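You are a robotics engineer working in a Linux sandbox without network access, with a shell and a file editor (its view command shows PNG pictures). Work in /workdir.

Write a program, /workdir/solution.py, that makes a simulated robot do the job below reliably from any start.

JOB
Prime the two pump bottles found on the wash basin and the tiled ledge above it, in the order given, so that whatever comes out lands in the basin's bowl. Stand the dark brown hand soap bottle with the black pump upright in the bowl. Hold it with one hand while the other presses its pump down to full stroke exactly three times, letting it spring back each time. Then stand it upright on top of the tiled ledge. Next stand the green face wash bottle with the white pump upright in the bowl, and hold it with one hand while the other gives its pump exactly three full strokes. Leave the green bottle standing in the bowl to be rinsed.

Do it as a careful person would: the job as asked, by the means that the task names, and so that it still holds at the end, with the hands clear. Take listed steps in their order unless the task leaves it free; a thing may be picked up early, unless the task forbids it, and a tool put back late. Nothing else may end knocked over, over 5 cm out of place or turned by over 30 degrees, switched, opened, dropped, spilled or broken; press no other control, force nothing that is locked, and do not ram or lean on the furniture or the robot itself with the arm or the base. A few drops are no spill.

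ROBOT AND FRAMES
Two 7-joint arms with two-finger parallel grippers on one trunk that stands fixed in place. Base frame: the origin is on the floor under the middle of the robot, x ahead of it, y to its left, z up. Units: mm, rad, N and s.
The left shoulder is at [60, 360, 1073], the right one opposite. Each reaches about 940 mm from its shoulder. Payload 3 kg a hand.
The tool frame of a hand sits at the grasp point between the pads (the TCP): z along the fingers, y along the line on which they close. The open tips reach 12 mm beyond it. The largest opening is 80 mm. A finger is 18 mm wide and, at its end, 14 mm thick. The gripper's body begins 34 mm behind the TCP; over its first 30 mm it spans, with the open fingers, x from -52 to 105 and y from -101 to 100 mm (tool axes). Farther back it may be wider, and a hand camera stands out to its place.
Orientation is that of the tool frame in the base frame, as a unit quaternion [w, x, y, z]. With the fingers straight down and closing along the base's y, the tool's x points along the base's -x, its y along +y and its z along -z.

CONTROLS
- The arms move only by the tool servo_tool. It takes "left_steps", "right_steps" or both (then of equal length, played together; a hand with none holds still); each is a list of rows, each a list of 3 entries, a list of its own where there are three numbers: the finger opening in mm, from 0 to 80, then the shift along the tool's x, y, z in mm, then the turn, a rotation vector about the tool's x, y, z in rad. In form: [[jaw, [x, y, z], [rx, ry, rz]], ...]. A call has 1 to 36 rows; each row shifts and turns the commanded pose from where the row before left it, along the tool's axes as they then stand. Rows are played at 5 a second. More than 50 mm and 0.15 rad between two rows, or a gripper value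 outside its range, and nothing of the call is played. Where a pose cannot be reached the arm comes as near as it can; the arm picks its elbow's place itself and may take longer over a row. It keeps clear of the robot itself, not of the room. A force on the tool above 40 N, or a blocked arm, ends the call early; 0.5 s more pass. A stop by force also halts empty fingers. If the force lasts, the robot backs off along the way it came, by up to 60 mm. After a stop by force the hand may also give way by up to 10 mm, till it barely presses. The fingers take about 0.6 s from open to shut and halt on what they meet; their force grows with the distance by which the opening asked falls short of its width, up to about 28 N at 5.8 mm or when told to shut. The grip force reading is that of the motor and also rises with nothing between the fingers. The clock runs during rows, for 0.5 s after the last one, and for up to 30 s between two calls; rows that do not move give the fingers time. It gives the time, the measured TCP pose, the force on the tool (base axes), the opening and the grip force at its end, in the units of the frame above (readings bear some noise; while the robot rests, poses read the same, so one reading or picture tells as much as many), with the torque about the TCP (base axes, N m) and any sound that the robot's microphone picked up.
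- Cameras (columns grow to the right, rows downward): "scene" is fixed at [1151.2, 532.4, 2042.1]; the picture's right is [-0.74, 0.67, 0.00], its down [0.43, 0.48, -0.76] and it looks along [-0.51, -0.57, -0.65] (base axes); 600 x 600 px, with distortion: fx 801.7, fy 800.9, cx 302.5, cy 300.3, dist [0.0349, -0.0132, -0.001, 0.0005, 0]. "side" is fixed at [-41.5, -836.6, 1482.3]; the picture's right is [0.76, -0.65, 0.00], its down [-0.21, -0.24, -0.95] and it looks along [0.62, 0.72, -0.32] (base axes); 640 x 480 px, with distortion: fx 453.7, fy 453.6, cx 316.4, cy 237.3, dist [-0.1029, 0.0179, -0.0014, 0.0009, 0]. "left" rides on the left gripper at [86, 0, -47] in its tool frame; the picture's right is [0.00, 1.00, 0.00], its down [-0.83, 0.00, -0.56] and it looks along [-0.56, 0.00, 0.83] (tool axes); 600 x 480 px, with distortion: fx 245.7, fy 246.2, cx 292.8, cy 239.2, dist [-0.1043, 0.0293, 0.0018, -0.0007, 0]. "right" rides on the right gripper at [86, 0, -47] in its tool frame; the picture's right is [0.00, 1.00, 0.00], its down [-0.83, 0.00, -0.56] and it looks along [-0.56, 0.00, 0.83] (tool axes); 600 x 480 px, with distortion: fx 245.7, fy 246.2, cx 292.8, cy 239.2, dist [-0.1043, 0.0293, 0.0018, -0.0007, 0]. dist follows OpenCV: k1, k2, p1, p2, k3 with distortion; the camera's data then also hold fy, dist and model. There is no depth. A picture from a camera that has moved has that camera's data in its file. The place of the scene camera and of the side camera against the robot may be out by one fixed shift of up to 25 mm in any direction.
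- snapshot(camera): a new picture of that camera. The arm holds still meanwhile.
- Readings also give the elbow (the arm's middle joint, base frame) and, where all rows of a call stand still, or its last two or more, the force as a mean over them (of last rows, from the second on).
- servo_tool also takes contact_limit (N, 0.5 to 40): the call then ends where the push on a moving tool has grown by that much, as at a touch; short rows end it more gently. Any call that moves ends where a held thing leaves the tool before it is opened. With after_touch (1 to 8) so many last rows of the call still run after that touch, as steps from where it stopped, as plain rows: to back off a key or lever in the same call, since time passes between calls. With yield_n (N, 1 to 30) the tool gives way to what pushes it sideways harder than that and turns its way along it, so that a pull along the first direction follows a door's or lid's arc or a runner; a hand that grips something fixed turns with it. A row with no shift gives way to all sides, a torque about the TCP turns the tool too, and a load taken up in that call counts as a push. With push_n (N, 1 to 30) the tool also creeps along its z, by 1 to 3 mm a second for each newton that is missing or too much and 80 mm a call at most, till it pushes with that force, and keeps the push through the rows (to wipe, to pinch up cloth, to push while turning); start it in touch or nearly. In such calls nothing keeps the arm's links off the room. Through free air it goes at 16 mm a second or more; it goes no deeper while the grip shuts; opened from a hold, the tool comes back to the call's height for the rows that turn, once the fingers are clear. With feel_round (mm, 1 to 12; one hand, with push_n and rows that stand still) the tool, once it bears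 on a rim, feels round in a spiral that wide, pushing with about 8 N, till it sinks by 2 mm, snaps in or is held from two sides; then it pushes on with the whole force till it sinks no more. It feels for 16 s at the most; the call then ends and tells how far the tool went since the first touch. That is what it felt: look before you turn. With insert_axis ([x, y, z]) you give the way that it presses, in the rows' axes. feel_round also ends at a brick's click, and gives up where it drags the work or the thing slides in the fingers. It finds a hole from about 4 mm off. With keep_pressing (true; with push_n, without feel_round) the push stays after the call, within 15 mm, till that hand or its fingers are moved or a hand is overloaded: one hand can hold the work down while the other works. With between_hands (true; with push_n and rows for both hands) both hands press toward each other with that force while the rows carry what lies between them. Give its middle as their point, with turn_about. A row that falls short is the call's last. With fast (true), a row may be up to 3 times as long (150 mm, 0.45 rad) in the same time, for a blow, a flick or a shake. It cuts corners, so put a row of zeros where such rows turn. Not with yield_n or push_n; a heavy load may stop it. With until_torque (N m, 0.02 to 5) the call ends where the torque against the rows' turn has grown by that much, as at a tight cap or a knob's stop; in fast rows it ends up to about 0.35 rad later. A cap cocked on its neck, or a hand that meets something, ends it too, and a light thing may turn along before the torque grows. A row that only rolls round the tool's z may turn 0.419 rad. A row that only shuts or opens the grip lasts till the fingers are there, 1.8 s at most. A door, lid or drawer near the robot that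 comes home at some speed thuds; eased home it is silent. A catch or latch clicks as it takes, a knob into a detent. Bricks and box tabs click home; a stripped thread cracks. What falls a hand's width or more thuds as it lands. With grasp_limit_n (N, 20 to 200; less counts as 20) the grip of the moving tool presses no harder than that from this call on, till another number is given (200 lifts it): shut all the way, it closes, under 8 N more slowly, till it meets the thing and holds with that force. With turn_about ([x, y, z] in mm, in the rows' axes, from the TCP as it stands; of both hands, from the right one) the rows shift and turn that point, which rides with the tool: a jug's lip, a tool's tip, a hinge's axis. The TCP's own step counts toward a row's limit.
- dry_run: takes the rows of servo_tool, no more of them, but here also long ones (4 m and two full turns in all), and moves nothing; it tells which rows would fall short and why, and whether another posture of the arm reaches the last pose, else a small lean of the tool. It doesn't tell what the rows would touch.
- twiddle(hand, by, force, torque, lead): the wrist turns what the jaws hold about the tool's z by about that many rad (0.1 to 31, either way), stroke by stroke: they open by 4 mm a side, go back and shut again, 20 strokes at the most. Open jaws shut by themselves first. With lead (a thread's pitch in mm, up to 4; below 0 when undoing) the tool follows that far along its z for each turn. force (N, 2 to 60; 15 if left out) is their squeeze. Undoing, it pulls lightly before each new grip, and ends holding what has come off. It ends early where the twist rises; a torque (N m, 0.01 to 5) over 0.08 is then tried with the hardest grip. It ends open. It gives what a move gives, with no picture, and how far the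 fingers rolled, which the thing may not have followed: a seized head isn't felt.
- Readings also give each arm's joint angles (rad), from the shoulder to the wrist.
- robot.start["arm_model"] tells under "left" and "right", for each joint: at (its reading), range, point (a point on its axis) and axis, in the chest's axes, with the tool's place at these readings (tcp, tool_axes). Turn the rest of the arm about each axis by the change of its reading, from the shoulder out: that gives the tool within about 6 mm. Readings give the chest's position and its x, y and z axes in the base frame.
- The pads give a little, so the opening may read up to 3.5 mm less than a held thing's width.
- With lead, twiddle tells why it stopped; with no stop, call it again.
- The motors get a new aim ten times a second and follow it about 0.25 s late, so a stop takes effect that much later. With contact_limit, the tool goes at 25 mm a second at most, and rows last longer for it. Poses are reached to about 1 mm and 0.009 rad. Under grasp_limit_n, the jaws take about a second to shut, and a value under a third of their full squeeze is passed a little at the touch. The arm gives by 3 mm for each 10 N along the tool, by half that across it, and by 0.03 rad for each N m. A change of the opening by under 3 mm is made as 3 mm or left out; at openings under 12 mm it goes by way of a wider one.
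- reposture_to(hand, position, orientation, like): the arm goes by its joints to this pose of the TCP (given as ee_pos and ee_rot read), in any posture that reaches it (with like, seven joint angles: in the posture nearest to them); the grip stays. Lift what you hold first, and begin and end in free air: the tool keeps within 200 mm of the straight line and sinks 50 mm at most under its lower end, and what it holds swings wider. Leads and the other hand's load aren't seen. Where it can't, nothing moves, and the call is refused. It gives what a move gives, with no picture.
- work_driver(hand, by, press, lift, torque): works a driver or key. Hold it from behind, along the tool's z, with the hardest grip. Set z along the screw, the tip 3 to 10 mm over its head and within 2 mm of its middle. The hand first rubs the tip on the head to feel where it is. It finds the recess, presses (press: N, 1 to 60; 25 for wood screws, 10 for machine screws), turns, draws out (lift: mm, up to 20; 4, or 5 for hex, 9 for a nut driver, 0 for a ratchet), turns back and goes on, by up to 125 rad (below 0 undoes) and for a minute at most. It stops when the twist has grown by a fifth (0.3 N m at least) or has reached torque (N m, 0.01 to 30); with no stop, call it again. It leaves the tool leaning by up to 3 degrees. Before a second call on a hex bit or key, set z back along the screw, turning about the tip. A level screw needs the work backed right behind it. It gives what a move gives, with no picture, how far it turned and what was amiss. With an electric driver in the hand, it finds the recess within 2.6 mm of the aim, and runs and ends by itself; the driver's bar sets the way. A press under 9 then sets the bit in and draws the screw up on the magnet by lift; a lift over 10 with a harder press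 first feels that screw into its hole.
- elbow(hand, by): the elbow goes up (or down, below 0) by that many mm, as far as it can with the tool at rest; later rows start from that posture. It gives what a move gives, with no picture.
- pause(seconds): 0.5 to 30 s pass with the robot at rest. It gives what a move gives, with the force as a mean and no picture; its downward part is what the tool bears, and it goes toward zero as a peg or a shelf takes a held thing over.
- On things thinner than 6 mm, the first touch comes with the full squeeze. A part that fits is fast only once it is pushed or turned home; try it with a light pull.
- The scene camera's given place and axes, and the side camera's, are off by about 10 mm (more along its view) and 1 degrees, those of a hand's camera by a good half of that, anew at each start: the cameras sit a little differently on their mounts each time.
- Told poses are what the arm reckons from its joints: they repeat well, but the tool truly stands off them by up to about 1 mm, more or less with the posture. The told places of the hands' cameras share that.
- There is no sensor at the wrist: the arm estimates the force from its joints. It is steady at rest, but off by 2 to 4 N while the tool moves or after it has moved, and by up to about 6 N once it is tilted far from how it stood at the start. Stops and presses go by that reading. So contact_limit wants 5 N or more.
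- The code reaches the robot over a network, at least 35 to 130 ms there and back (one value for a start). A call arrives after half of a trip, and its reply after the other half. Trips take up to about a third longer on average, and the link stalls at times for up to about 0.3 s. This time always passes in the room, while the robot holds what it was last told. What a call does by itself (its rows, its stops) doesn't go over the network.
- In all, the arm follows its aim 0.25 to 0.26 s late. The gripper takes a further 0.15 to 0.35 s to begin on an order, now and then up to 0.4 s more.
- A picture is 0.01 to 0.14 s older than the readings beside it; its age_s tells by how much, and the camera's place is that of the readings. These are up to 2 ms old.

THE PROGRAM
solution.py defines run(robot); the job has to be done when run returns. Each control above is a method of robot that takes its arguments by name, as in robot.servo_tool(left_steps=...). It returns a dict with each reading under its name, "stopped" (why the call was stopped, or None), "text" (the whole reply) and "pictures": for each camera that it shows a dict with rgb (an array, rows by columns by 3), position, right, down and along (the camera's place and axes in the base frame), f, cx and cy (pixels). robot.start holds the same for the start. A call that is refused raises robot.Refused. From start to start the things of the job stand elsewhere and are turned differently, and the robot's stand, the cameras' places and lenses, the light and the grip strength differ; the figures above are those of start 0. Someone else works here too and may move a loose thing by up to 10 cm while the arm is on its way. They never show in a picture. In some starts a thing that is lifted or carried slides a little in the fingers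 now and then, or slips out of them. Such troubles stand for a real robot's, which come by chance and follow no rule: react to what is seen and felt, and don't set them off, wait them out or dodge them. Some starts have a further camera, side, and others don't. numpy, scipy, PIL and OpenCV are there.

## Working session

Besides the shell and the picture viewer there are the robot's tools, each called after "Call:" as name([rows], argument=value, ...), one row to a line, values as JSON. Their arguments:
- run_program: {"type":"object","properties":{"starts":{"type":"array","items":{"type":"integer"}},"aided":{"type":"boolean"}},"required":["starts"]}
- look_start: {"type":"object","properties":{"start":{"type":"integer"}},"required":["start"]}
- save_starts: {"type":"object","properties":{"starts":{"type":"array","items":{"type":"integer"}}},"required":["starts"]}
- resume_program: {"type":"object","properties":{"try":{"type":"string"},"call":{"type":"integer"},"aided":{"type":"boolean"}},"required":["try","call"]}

Start 0 reads:
t: 0.0
left_ee_pos: [573.0, 359.8, 1306.1]
left_ee_rot: [0.0, 0.0, 1.0, 0.0]
left_wrist_force: [0.0, 0.0, 0.0]
left_wrist_torque: [0.0, 0.0, 0.0]
left_opening: 79.9
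left_grasp_force: 0.1
left_joint angles: [0.024, -0.099, -0.023, 1.58, -0.002, 1.663, 0.002]
left_elbow: [110.1, 361.0, 1396.0]
right_ee_pos: [283.8, -296.3, 1515.3]
right_ee_rot: [0.0, 0.0, 1.0, 0.0]
right_wrist_force: [0.0, 0.0, 0.0]
right_wrist_torque: [0.0, 0.0, 0.0]
right_opening: 79.9
right_grasp_force: 0.0
right_joint angles: [0.084, -0.469, 0.084, 1.25, 0.052, 2.36, 0.195]
right_elbow: [-10.1, -359.0, 1392.1]
chest position: [0.0, -0.0, 1073.0]
chest axes: [[1.0, 0.0, 0.0], [0.0, 1.0, 0.0], [0.0, 0.0, 1.0]]
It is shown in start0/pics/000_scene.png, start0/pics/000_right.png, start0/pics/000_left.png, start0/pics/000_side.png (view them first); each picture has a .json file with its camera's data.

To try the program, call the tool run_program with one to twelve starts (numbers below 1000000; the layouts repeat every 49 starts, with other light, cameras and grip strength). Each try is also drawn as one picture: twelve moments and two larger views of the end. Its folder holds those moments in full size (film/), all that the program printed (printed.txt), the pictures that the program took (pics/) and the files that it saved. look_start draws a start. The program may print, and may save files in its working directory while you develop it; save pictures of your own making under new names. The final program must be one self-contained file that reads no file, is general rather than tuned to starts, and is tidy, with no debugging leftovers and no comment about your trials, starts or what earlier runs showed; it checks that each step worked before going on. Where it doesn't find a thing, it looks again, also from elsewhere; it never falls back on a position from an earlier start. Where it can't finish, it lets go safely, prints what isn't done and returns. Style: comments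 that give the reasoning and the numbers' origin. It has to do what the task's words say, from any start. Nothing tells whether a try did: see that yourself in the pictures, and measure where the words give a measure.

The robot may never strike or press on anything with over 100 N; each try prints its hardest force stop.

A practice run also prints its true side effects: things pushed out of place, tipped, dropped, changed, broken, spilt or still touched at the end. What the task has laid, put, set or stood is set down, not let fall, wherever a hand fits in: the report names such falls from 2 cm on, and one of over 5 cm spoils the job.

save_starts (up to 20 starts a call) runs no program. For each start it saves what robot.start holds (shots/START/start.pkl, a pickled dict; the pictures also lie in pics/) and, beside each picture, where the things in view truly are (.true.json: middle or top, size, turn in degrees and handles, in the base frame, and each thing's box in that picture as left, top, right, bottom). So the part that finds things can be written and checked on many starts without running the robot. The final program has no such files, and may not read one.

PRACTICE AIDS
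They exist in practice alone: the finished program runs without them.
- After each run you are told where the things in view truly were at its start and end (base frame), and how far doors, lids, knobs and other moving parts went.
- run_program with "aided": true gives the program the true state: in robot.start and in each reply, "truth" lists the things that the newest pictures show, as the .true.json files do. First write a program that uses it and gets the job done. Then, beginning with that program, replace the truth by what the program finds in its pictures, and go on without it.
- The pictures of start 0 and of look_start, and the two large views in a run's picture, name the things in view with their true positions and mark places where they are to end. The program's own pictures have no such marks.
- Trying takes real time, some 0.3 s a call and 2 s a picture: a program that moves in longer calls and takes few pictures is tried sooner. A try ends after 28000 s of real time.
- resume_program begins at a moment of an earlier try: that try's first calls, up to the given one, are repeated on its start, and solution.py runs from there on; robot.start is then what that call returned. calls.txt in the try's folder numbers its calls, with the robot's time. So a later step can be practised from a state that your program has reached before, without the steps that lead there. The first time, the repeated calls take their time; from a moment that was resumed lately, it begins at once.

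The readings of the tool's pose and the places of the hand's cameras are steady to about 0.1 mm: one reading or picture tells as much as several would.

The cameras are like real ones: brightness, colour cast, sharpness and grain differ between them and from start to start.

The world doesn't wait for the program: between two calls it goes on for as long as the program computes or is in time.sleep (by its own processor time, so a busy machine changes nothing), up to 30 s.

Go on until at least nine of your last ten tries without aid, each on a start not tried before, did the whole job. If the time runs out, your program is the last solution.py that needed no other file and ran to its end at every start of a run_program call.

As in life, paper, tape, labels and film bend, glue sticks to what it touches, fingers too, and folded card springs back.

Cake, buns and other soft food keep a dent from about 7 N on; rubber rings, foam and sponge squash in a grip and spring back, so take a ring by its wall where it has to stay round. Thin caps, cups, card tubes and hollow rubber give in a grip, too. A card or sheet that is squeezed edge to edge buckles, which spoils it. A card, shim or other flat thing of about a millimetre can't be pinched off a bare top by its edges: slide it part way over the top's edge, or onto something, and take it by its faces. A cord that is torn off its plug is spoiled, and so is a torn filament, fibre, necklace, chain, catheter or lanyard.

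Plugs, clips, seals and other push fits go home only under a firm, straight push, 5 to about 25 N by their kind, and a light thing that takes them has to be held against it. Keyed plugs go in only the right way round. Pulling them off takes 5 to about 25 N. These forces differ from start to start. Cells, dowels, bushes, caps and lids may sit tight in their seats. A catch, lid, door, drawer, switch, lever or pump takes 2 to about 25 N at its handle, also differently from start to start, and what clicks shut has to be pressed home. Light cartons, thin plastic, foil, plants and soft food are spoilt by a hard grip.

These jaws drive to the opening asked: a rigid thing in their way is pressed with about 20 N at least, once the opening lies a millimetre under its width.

```bash
cd /workdir; ls -laR . | head -50; cat start0/pics/*.json; nproc; free -g; python3 -c "import cv2, scipy, numpy; print(cv2.__version__, scipy.__version__, numpy.__version__)"; pip list 2>/dev/null
```

```text
.:
total 16
drwxr-xr-x  4 agent agent 4096 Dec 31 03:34 .
drwxr-xr-x 22 root  root  4096 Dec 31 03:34 ..
drwxr-xr-x  2 agent agent 4096 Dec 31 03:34 pics
drwxr-xr-x  3 agent agent 4096 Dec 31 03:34 start0

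./pics:
total 8
drwxr-xr-x 2 agent agent 4096 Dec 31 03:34 .
drwxr-xr-x 4 agent agent 4096 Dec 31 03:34 ..

./start0:
total 12
drwxr-xr-x 3 agent agent 4096 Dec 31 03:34 .
drwxr-xr-x 4 agent agent 4096 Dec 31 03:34 ..
drwxr-xr-x 2 agent agent 4096 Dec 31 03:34 pics

./start0/pics:
total 1632
drwxr-xr-x 2 agent agent   4096 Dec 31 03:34 .
drwxr-xr-x 3 agent agent   4096 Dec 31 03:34 ..
-rw-r--r-- 1 agent agent    272 Jan  1  1970 000_left.json
-rw-r--r-- 1 agent agent 333057 Jan  1  1970 000_left.png
-rw-r--r-- 1 agent agent    269 Jan  1  1970 000_right.json
-rw-r--r-- 1 agent agent 394331 Jan  1  1970 000_right.png
-rw-r--r-- 1 agent agent    275 Jan  1  1970 000_scene.json
-rw-r--r-- 1 agent agent 524219 Jan  1  1970 000_scene.png
-rw-r--r-- 1 agent agent    274 Jan  1  1970 000_side.json
-rw-r--r-- 1 agent agent 387198 Jan  1  1970 000_side.png
{"position": [488.4, 359.4, 1353.0], "right": [0.0007, 1.0, 0.0007], "down": [0.8262, -0.0009, 0.5634], "along": [0.5634, 0.0001, -0.8262], "f": 245.7, "cx": 292.8, "cy": 239.2, "fy": 246.2, "dist": [-0.1043, 0.0293, 0.0018, -0.0007, 0], "model": "radial", "age_s": 0.039}{"position": [198.6, -296.6, 1562.9], "right": [0.0008, 1.0, 0.0006], "down": [0.8263, -0.001, 0.5632], "along": [0.5632, 0.0, -0.8263], "f": 245.7, "cx": 292.8, "cy": 239.2, "fy": 246.2, "dist": [-0.1043, 0.0293, 0.0018, -0.0007, 0], "model": "radial", "age_s": 0.032}{"position": [1151.2, 532.4, 2042.1], "right": [-0.7439, 0.6683, 0.0], "down": [0.4323, 0.4812, -0.7626], "along": [-0.5097, -0.5673, -0.6468], "f": 801.7, "cx": 302.5, "cy": 300.3, "fy": 800.9, "dist": [0.0349, -0.0132, -0.001, 0.0005, 0], "model": "radial", "age_s": 0.126}{"position": [-41.5, -836.6, 1482.3], "right": [0.7558, -0.6549, 0.0], "down": [-0.2109, -0.2434, -0.9467], "along": [0.62, 0.7155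, -0.3221], "f": 453.7, "cx": 316.4, "cy": 237.3, "fy": 453.6, "dist": [-0.1029, 0.0179, -0.0014, 0.0009, 0], "model": "radial", "age_s": 0.076}2
               total        used        free      shared  buff/cache   available
Mem:               3           0           3           0           0           3
Swap:              0           0           0
4.12.0 1.16.1 2.3.5
```

View /workdir/start0/pics/000_scene.png

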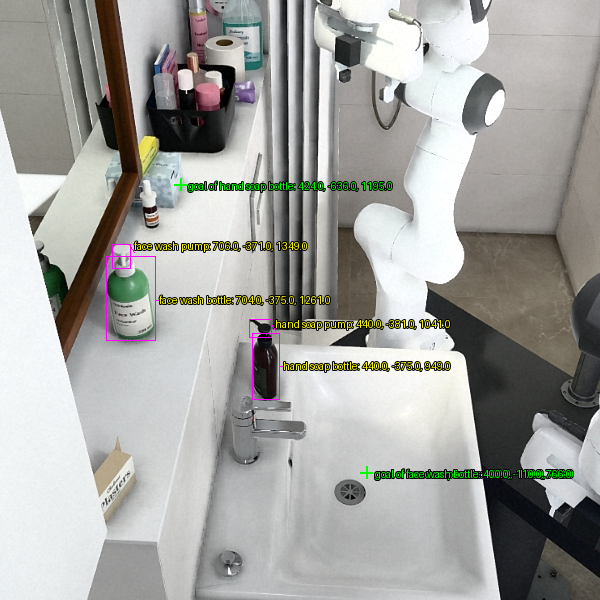

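View /workdir/start0/pics/000_right.png

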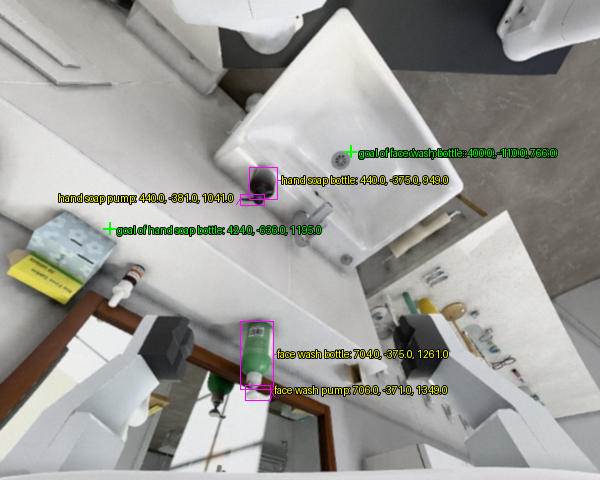

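View /workdir/start0/pics/000_left.png

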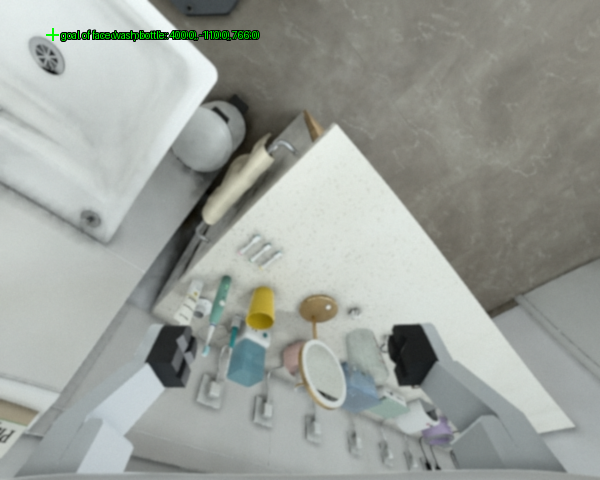

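View /workdir/start0/pics/000_side.png

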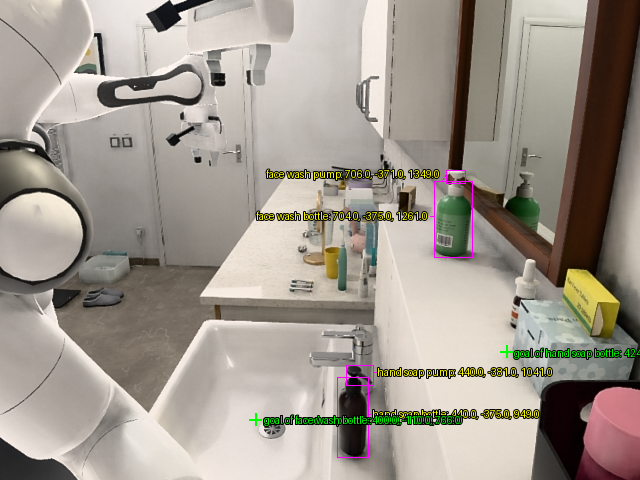

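Call:
save_starts(starts=[0,1,2,3,4,5,6,7,8,9,10,11,12,13,14,15,16,17,18,19])

```text
shots/0: start.pkl, pics/000_scene.true.json, pics/000_right.true.json, pics/000_left.true.json, pics/000_side.true.json
shots/1: start.pkl, pics/000_scene.true.json, pics/000_right.true.json, pics/000_left.true.json, pics/000_side.true.json
shots/2: start.pkl, pics/000_scene.true.json, pics/000_right.true.json, pics/000_left.true.json, pics/000_side.true.json
shots/3: start.pkl, pics/000_scene.true.json, pics/000_right.true.json, pics/000_left.true.json, pics/000_side.true.json
shots/4: start.pkl, pics/000_scene.true.json, pics/000_right.true.json, pics/000_left.true.json, pics/000_side.true.json
shots/5: start.pkl, pics/000_scene.true.json, pics/000_right.true.json, pics/000_left.true.json, pics/000_side.true.json
shots/6: start.pkl, pics/000_scene.true.json, pics/000_right.true.json, pics/000_left.true.json, pics/000_side.true.json
shots/7: start.pkl, pics/000_scene.true.json, pics/000_right.true.json, pics/000_left.true.json, pics/000_side.true.json
shots/8: start.pkl, pics/000_scene.true.json, pics/000_right.true.json, pics/000_left.true.json, pics/000_side.true.json
shots/9: start.pkl, pics/000_scene.true.json, pics/000_right.true.json, pics/000_left.true.json, pics/000_side.true.json
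shots/10: start.pkl, pics/000_scene.true.json, pics/000_right.true.json, pics/000_left.true.json, pics/000_side.true.json
shots/11: start.pkl, pics/000_scene.true.json, pics/000_right.true.json, pics/000_left.true.json, pics/000_side.true.json
shots/12: start.pkl, pics/000_scene.true.json, pics/000_right.true.json, pics/000_left.true.json, pics/000_side.true.json
shots/13: start.pkl, pics/000_scene.true.json, pics/000_right.true.json, pics/000_left.true.json, pics/000_side.true.json
shots/14: start.pkl, pics/000_scene.true.json, pics/000_right.true.json, pics/000_left.true.json, pics/000_side.true.json
shots/15: start.pkl, pics/000_scene.true.json, pics/000_right.true.json, pics/000_left.true.json, pics/000_side.true.json
shots/16: start.pkl, pics/000_scene.true.json, pics/000_right.true.json, pics/000_left.true.json, pics/000_side.true.json
shots/17: start.pkl, pics/000_scene.true.json, pics/000_right.true.json, pics/000_left.true.json, pics/000_side.true.json
shots/18: start.pkl, pics/000_scene.true.json, pics/000_right.true.json, pics/000_left.true.json, pics/000_side.true.json
shots/19: start.pkl, pics/000_scene.true.json, pics/000_right.true.json, pics/000_left.true.json, pics/000_side.true.json
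```

Call:
save_starts(starts=[20,21,22,23,24,25,26,27,28,29,30,31,32,33,34,35,36,37,38,39])

```text
shots/20: start.pkl, pics/000_scene.true.json, pics/000_right.true.json, pics/000_left.true.json, pics/000_side.true.json
shots/21: start.pkl, pics/000_scene.true.json, pics/000_right.true.json, pics/000_left.true.json, pics/000_side.true.json
shots/22: start.pkl, pics/000_scene.true.json, pics/000_right.true.json, pics/000_left.true.json, pics/000_side.true.json
shots/23: start.pkl, pics/000_scene.true.json, pics/000_right.true.json, pics/000_left.true.json, pics/000_side.true.json
shots/24: start.pkl, pics/000_scene.true.json, pics/000_right.true.json, pics/000_left.true.json, pics/000_side.true.json
shots/25: start.pkl, pics/000_scene.true.json, pics/000_right.true.json, pics/000_left.true.json, pics/000_side.true.json
shots/26: start.pkl, pics/000_scene.true.json, pics/000_right.true.json, pics/000_left.true.json, pics/000_side.true.json
shots/27: start.pkl, pics/000_scene.true.json, pics/000_right.true.json, pics/000_left.true.json, pics/000_side.true.json
shots/28: start.pkl, pics/000_scene.true.json, pics/000_right.true.json, pics/000_left.true.json, pics/000_side.true.json
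shots/29: start.pkl, pics/000_scene.true.json, pics/000_right.true.json, pics/000_left.true.json, pics/000_side.true.json
shots/30: start.pkl, pics/000_scene.true.json, pics/000_right.true.json, pics/000_left.true.json, pics/000_side.true.json
shots/31: start.pkl, pics/000_scene.true.json, pics/000_right.true.json, pics/000_left.true.json, pics/000_side.true.json
shots/32: start.pkl, pics/000_scene.true.json, pics/000_right.true.json, pics/000_left.true.json, pics/000_side.true.json
shots/33: start.pkl, pics/000_scene.true.json, pics/000_right.true.json, pics/000_left.true.json, pics/000_side.true.json
shots/34: start.pkl, pics/000_scene.true.json, pics/000_right.true.json, pics/000_left.true.json, pics/000_side.true.json
shots/35: start.pkl, pics/000_scene.true.json, pics/000_right.true.json, pics/000_left.true.json, pics/000_side.true.json
shots/36: start.pkl, pics/000_scene.true.json, pics/000_right.true.json, pics/000_left.true.json, pics/000_side.true.json
shots/37: start.pkl, pics/000_scene.true.json, pics/000_right.true.json, pics/000_left.true.json, pics/000_side.true.json
shots/38: start.pkl, pics/000_scene.true.json, pics/000_right.true.json, pics/000_left.true.json, pics/000_side.true.json
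shots/39: start.pkl, pics/000_scene.true.json, pics/000_right.true.json, pics/000_left.true.json, pics/000_side.true.json
```

```bash
cd /workdir; ls -R shots/0; cat shots/0/pics/*.true.json; python3 -c "
import pickle, numpy as np
s=pickle.load(open('shots/0/start.pkl','rb'))
for k,v in s.items():
    if k=='pictures':
        for c,p in v.items(): print(c,{a:(b if a!='rgb' else b.shape) for a,b in p.items()})
    else: print(k,':',v)
"
```

```text
shots/0:
pics
start.pkl

shots/0/pics:
000_left.json
000_left.png
000_left.true.json
000_right.json
000_right.png
000_right.true.json
000_scene.json
000_scene.png
000_scene.true.json
000_side.json
000_side.png
000_side.true.json
{"time_s": 0.0, "things": [{"name": "hand soap bottle", "centre": [440.0, -375.0, 949.0], "size": [68.0, 49.0, 139.0], "yaw": 63.0, "tilt": 0, "foot_top_z": [880.0, 1019.0]}, {"name": "wash basin bowl", "top": [400.0, -110.0, 766.0], "size": [200.0, 300.0], "yaw": 135.0}, {"name": "hand soap pump", "centre": [440.0, -381.0, 1041.0], "handles": [[440.0, -375.0, 1046.0]], "moves": "slides", "axis": [0.0, 0.0, -1.0], "now": -0.0, "shut_open": [0.0, 11.0]}, {"name": "tiled ledge", "top": [424.0, -636.0, 1195.0], "size": [180.0, 1440.0], "yaw": 135.0}, {"name": "face wash bottle", "centre": [704.0, -375.0, 1261.0], "size": [64.0, 64.0, 132.0], "yaw": 153.0, "tilt": 0, "foot_top_z": [1195.0, 1327.0]}, {"name": "face wash pump", "centre": [706.0, -371.0, 1349.0], "handles": [[704.0, -375.0, 1355.0]], "moves": "slides", "axis": [0.0, 0.0, -1.0], "now": -0.0, "shut_open": [0.0, 11.0]}]}{"time_s": 0.0, "things": [{"name": "hand soap bottle", "centre": [440.0, -375.0, 949.0], "size": [68.0, 49.0, 139.0], "yaw": 63.0, "tilt": 0, "foot_top_z": [880.0, 1019.0], "box": [249, 167, 277, 199]}, {"name": "wash basin bowl",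 "top": [400.0, -110.0, 766.0], "size": [200.0, 300.0], "yaw": 135.0}, {"name": "hand soap pump", "centre": [440.0, -381.0, 1041.0], "handles": [[440.0, -375.0, 1046.0]], "moves": "slides", "axis": [0.0, 0.0, -1.0], "now": -0.0, "shut_open": [0.0, 11.0], "box": [240, 194, 264, 205]}, {"name": "tiled ledge", "top": [424.0, -636.0, 1195.0], "size": [180.0, 1440.0], "yaw": 135.0}, {"name": "face wash bottle", "centre": [704.0, -375.0, 1261.0], "size": [64.0, 64.0, 132.0], "yaw": 153.0, "tilt": 0, "foot_top_z": [1195.0, 1327.0], "box": [240, 321, 273, 389]}, {"name": "face wash pump", "centre": [706.0, -371.0, 1349.0], "handles": [[704.0, -375.0, 1355.0]], "moves": "slides", "axis": [0.0, 0.0, -1.0], "now": -0.0, "shut_open": [0.0, 11.0], "box": [245, 385, 270, 400]}]}{"time_s": 0.0, "things": [{"name": "hand soap bottle", "centre": [440.0, -375.0, 949.0], "size": [68.0, 49.0, 139.0], "yaw": 63.0, "tilt": 0, "foot_top_z": [880.0, 1019.0], "box": [252, 333, 279, 399]}, {"name": "wash basin bowl", "top": [400.0, -110.0, 766.0], "size": [200.0, 300.0], "yaw": 135.0}, {"name": "hand soap pump", "centre": [440.0, -381.0, 1041.0], "handles": [[440.0, -375.0, 1046.0]], "moves": "slides", "axis": [0.0, 0.0, -1.0], "now": -0.0, "shut_open": [0.0, 11.0], "box": [249, 319, 271, 337]}, {"name": "tiled ledge", "top": [424.0, -636.0, 1195.0], "size": [180.0, 1440.0], "yaw": 135.0}, {"name": "face wash bottle", "centre": [704.0, -375.0, 1261.0], "size": [64.0, 64.0, 132.0], "yaw": 153.0, "tilt": 0, "foot_top_z": [1195.0, 1327.0], "box": [106, 256, 155, 340]}, {"name": "face wash pump", "centre": [706.0, -371.0, 1349.0], "handles": [[704.0, -375.0, 1355.0]], "moves": "slides", "axis": [0.0, 0.0, -1.0], "now": -0.0, "shut_open": [0.0, 11.0], "box": [112, 244, 130, 268]}]}{"time_s": 0.0, "things":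 [{"name": "hand soap bottle", "centre": [440.0, -375.0, 949.0], "size": [68.0, 49.0, 139.0], "yaw": 63.0, "tilt": 0, "foot_top_z": [880.0, 1019.0], "box": [337, 377, 368, 457]}, {"name": "wash basin bowl", "top": [400.0, -110.0, 766.0], "size": [200.0, 300.0], "yaw": 135.0}, {"name": "hand soap pump", "centre": [440.0, -381.0, 1041.0], "handles": [[440.0, -375.0, 1046.0]], "moves": "slides", "axis": [0.0, 0.0, -1.0], "now": -0.0, "shut_open": [0.0, 11.0], "box": [346, 365, 373, 385]}, {"name": "tiled ledge", "top": [424.0, -636.0, 1195.0], "size": [180.0, 1440.0], "yaw": 135.0}, {"name": "face wash bottle", "centre": [704.0, -375.0, 1261.0], "size": [64.0, 64.0, 132.0], "yaw": 153.0, "tilt": 0, "foot_top_z": [1195.0, 1327.0], "box": [434, 181, 472, 257]}, {"name": "face wash pump", "centre": [706.0, -371.0, 1349.0], "handles": [[704.0, -375.0, 1355.0]], "moves": "slides", "axis": [0.0, 0.0, -1.0], "now": -0.0, "shut_open": [0.0, 11.0], "box": [446, 170, 465, 183]}]}stopped : None
text : t: 0.0
left_ee_pos: [573.0, 359.8, 1306.1]
left_ee_rot: [0.0, 0.0, 1.0, 0.0]
left_wrist_force: [0.0, 0.0, 0.0]
left_wrist_torque: [0.0, 0.0, 0.0]
left_opening: 79.9
left_grasp_force: 0.1
left_joint angles: [0.024, -0.099, -0.023, 1.58, -0.002, 1.663, 0.002]
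left_elbow: [110.1, 361.0, 1396.0]
right_ee_pos: [283.8, -296.3, 1515.3]
right_ee_rot: [0.0, 0.0, 1.0, 0.0]
right_wrist_force: [0.0, 0.0, 0.0]
right_wrist_torque: [0.0, 0.0, 0.0]
right_opening: 79.9
right_grasp_force: 0.0
right_joint angles: [0.084, -0.469, 0.084, 1.25, 0.052, 2.36, 0.195]
right_elbow: [-10.1, -359.0, 1392.1]
chest position: [0.0, -0.0, 1073.0]
chest axes: [[1.0, 0.0, 0.0], [0.0, 1.0, 0.0], [0.0, 0.0, 1.0]]
t : 0.0
left_ee_pos : [573.0, 359.8, 1306.1]
left_ee_rot : [0.0, 0.0, 1.0, 0.0]
left_wrist_force : [0.0, 0.0, 0.0]
left_wrist_torque : [0.0, 0.0, 0.0]
left_opening : 79.9
left_grasp_force : 0.1
left_joint angles : [0.024, -0.099, -0.023, 1.58, -0.002, 1.663, 0.002]
left_elbow : [110.1, 361.0, 1396.0]
right_ee_pos : [283.8, -296.3, 1515.3]
right_ee_rot : [0.0, 0.0, 1.0, 0.0]
right_wrist_force : [0.0, 0.0, 0.0]
right_wrist_torque : [0.0, 0.0, 0.0]
right_opening : 79.9
right_grasp_force : 0.0
right_joint angles : [0.084, -0.469, 0.084, 1.25, 0.052, 2.36, 0.195]
right_elbow : [-10.1, -359.0, 1392.1]
chest position : [0.0, -0.0, 1073.0]
chest axes : [[1.0, 0.0, 0.0], [0.0, 1.0, 0.0], [0.0, 0.0, 1.0]]
scene {'position': array([1151.2,  532.4, 2042.1]), 'right': array([-0.7439,  0.6683,  0.    ]), 'down': array([ 0.4323,  0.4812, -0.7626]), 'along': array([-0.5097, -0.5673, -0.6468]), 'f': 801.7, 'cx': 302.5, 'cy': 300.3, 'fy': 800.9, 'dist': array([ 0.0349, -0.0132, -0.001 ,  0.0005,  0.    ]), 'model': 'radial', 'age_s': 0.126, 'rgb': (600, 600, 3)}
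right {'position': array([ 198.6, -296.6, 1562.9]), 'right': array([8.e-04, 1.e+00, 6.e-04]), 'down': array([ 0.8263, -0.001 ,  0.5632]), 'along': array([ 0.5632,  0.    , -0.8263]), 'f': 245.7, 'cx': 292.8, 'cy': 239.2, 'fy': 246.2, 'dist': array([-0.1043,  0.0293,  0.0018, -0.0007,  0.    ]), 'model': 'radial', 'age_s': 0.032, 'rgb': (480, 600, 3)}
left {'position': array([ 488.4,  359.4, 1353. ]), 'right': array([7.e-04, 1.e+00, 7.e-04]), 'down': array([ 0.8262, -0.0009,  0.5634]), 'along': array([ 5.634e-01,  1.000e-04, -8.262e-01]), 'f': 245.7, 'cx': 292.8, 'cy': 239.2, 'fy': 246.2, 'dist': array([-0.1043,  0.0293,  0.0018, -0.0007,  0.    ]), 'model': 'radial', 'age_s': 0.039, 'rgb': (480, 600, 3)}
side {'position': array([ -41.5, -836.6, 1482.3]), 'right': array([ 0.7558, -0.6549,  0.    ]), 'down': array([-0.2109, -0.2434, -0.9467]), 'along': array([ 0.62  ,  0.7155, -0.3221]), 'f': 453.7, 'cx': 316.4, 'cy': 237.3, 'fy': 453.6, 'dist': array([-0.1029,  0.0179, -0.0014,  0.0009,  0.    ]), 'model': 'radial', 'age_s': 0.076, 'rgb': (480, 640, 3)}
arm_model : {'left': {'at': [0.02513, -0.10036, -0.02286, 1.579, -0.00227, 1.66312, 0.00175], 'range': [[-2.86234, 2.86234], [-1.72788, 1.72788], [-2.86234, 2.86234], [0.10472, 3.03687], [-2.86234, 2.86234], [-0.57596, 3.12414], [-3.64774, 2.07694]], 'point': [[60.0, 360.0, 0.0], [60.0, 360.0, 0.0], [28.4, 360.8, 314.4], [110.4, 360.6, 322.7], [485.2, 360.0, 440.1], [485.2, 360.0, 440.1], [573.2, 359.8, 333.1]], 'axis': [[0.0, 0.0, -1.0], [0.0251, 0.9997, 0.0], [0.1001, -0.0025, -0.995], [0.0023, 1.0, -0.0023], [-0.9958, 0.0021, -0.0919], [0.0021, 1.0, 0.0], [0.0003, 0.0, 1.0]], 'slides': [False, False, False, False, False, False, False], 'tcp': [573.2, 359.8, 233.1], 'tool_axes': [[-1.0, 0.0004, 0.0003], [0.0004, 1.0, 0.0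], [-0.0003, 0.0, -1.0]]}, 'right': {'at': [0.08343, -0.46862, 0.08325, 1.24966, 0.05306, 2.35899, 0.19548], 'range': [[-2.86234, 2.86234], [-1.72788, 1.72788], [-2.86234, 2.86234], [0.10472, 3.03687], [-2.86234, 2.86234], [-0.57596, 3.12414], [-3.64774, 2.07694]], 'point': [[60.0, -360.0, 0.0], [60.0, -360.0, 0.0], [-82.2, -371.9, 281.9], [-9.7, -358.9, 319.1], [197.9, -313.3, 649.3], [197.9, -313.3, 649.3], [284.2, -296.3, 542.3]], 'axis': [[0.0, 0.0, 1.0], [-0.0834, 0.9965, 0.0], [-0.4501, -0.0377, 0.8922], [-0.157, 0.9869, -0.0376], [0.692, 0.1371, 0.7087], [-0.1941, 0.981, -0.0002], [-0.0005, -0.0003, -1.0]], 'slides': [False, False, False, False, False, False, False], 'tcp': [284.1, -296.3, 442.3], 'tool_axes': [[-1.0, 0.0002, 0.0005], [0.0002, 1.0, -0.0003], [-0.0005, -0.0003, -1.0]]}}
```

Call:
save_starts(starts=[40,41,42,43,44,45,46,47,48,49,50,51,98,147])

```text
shots/40: start.pkl, pics/000_scene.true.json, pics/000_right.true.json, pics/000_left.true.json, pics/000_side.true.json
shots/41: start.pkl, pics/000_scene.true.json, pics/000_right.true.json, pics/000_left.true.json, pics/000_side.true.json
shots/42: start.pkl, pics/000_scene.true.json, pics/000_right.true.json, pics/000_left.true.json, pics/000_side.true.json
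shots/43: start.pkl, pics/000_scene.true.json, pics/000_right.true.json, pics/000_left.true.json, pics/000_side.true.json
shots/44: start.pkl, pics/000_scene.true.json, pics/000_right.true.json, pics/000_left.true.json, pics/000_side.true.json
shots/45: start.pkl, pics/000_scene.true.json, pics/000_right.true.json, pics/000_left.true.json, pics/000_side.true.json
shots/46: start.pkl, pics/000_scene.true.json, pics/000_right.true.json, pics/000_left.true.json, pics/000_side.true.json
shots/47: start.pkl, pics/000_scene.true.json, pics/000_right.true.json, pics/000_left.true.json, pics/000_side.true.json
shots/48: start.pkl, pics/000_scene.true.json, pics/000_right.true.json, pics/000_left.true.json, pics/000_side.true.json
shots/49: start.pkl, pics/000_scene.true.json, pics/000_right.true.json, pics/000_left.true.json, pics/000_side.true.json
shots/50: start.pkl, pics/000_scene.true.json, pics/000_right.true.json, pics/000_left.true.json, pics/000_side.true.json
shots/51: start.pkl, pics/000_scene.true.json, pics/000_right.true.json, pics/000_left.true.json, pics/000_side.true.json
shots/98: start.pkl, pics/000_scene.true.json, pics/000_right.true.json, pics/000_left.true.json, pics/000_side.true.json
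shots/147: start.pkl, pics/000_scene.true.json, pics/000_right.true.json, pics/000_left.true.json, pics/000_side.true.json
```

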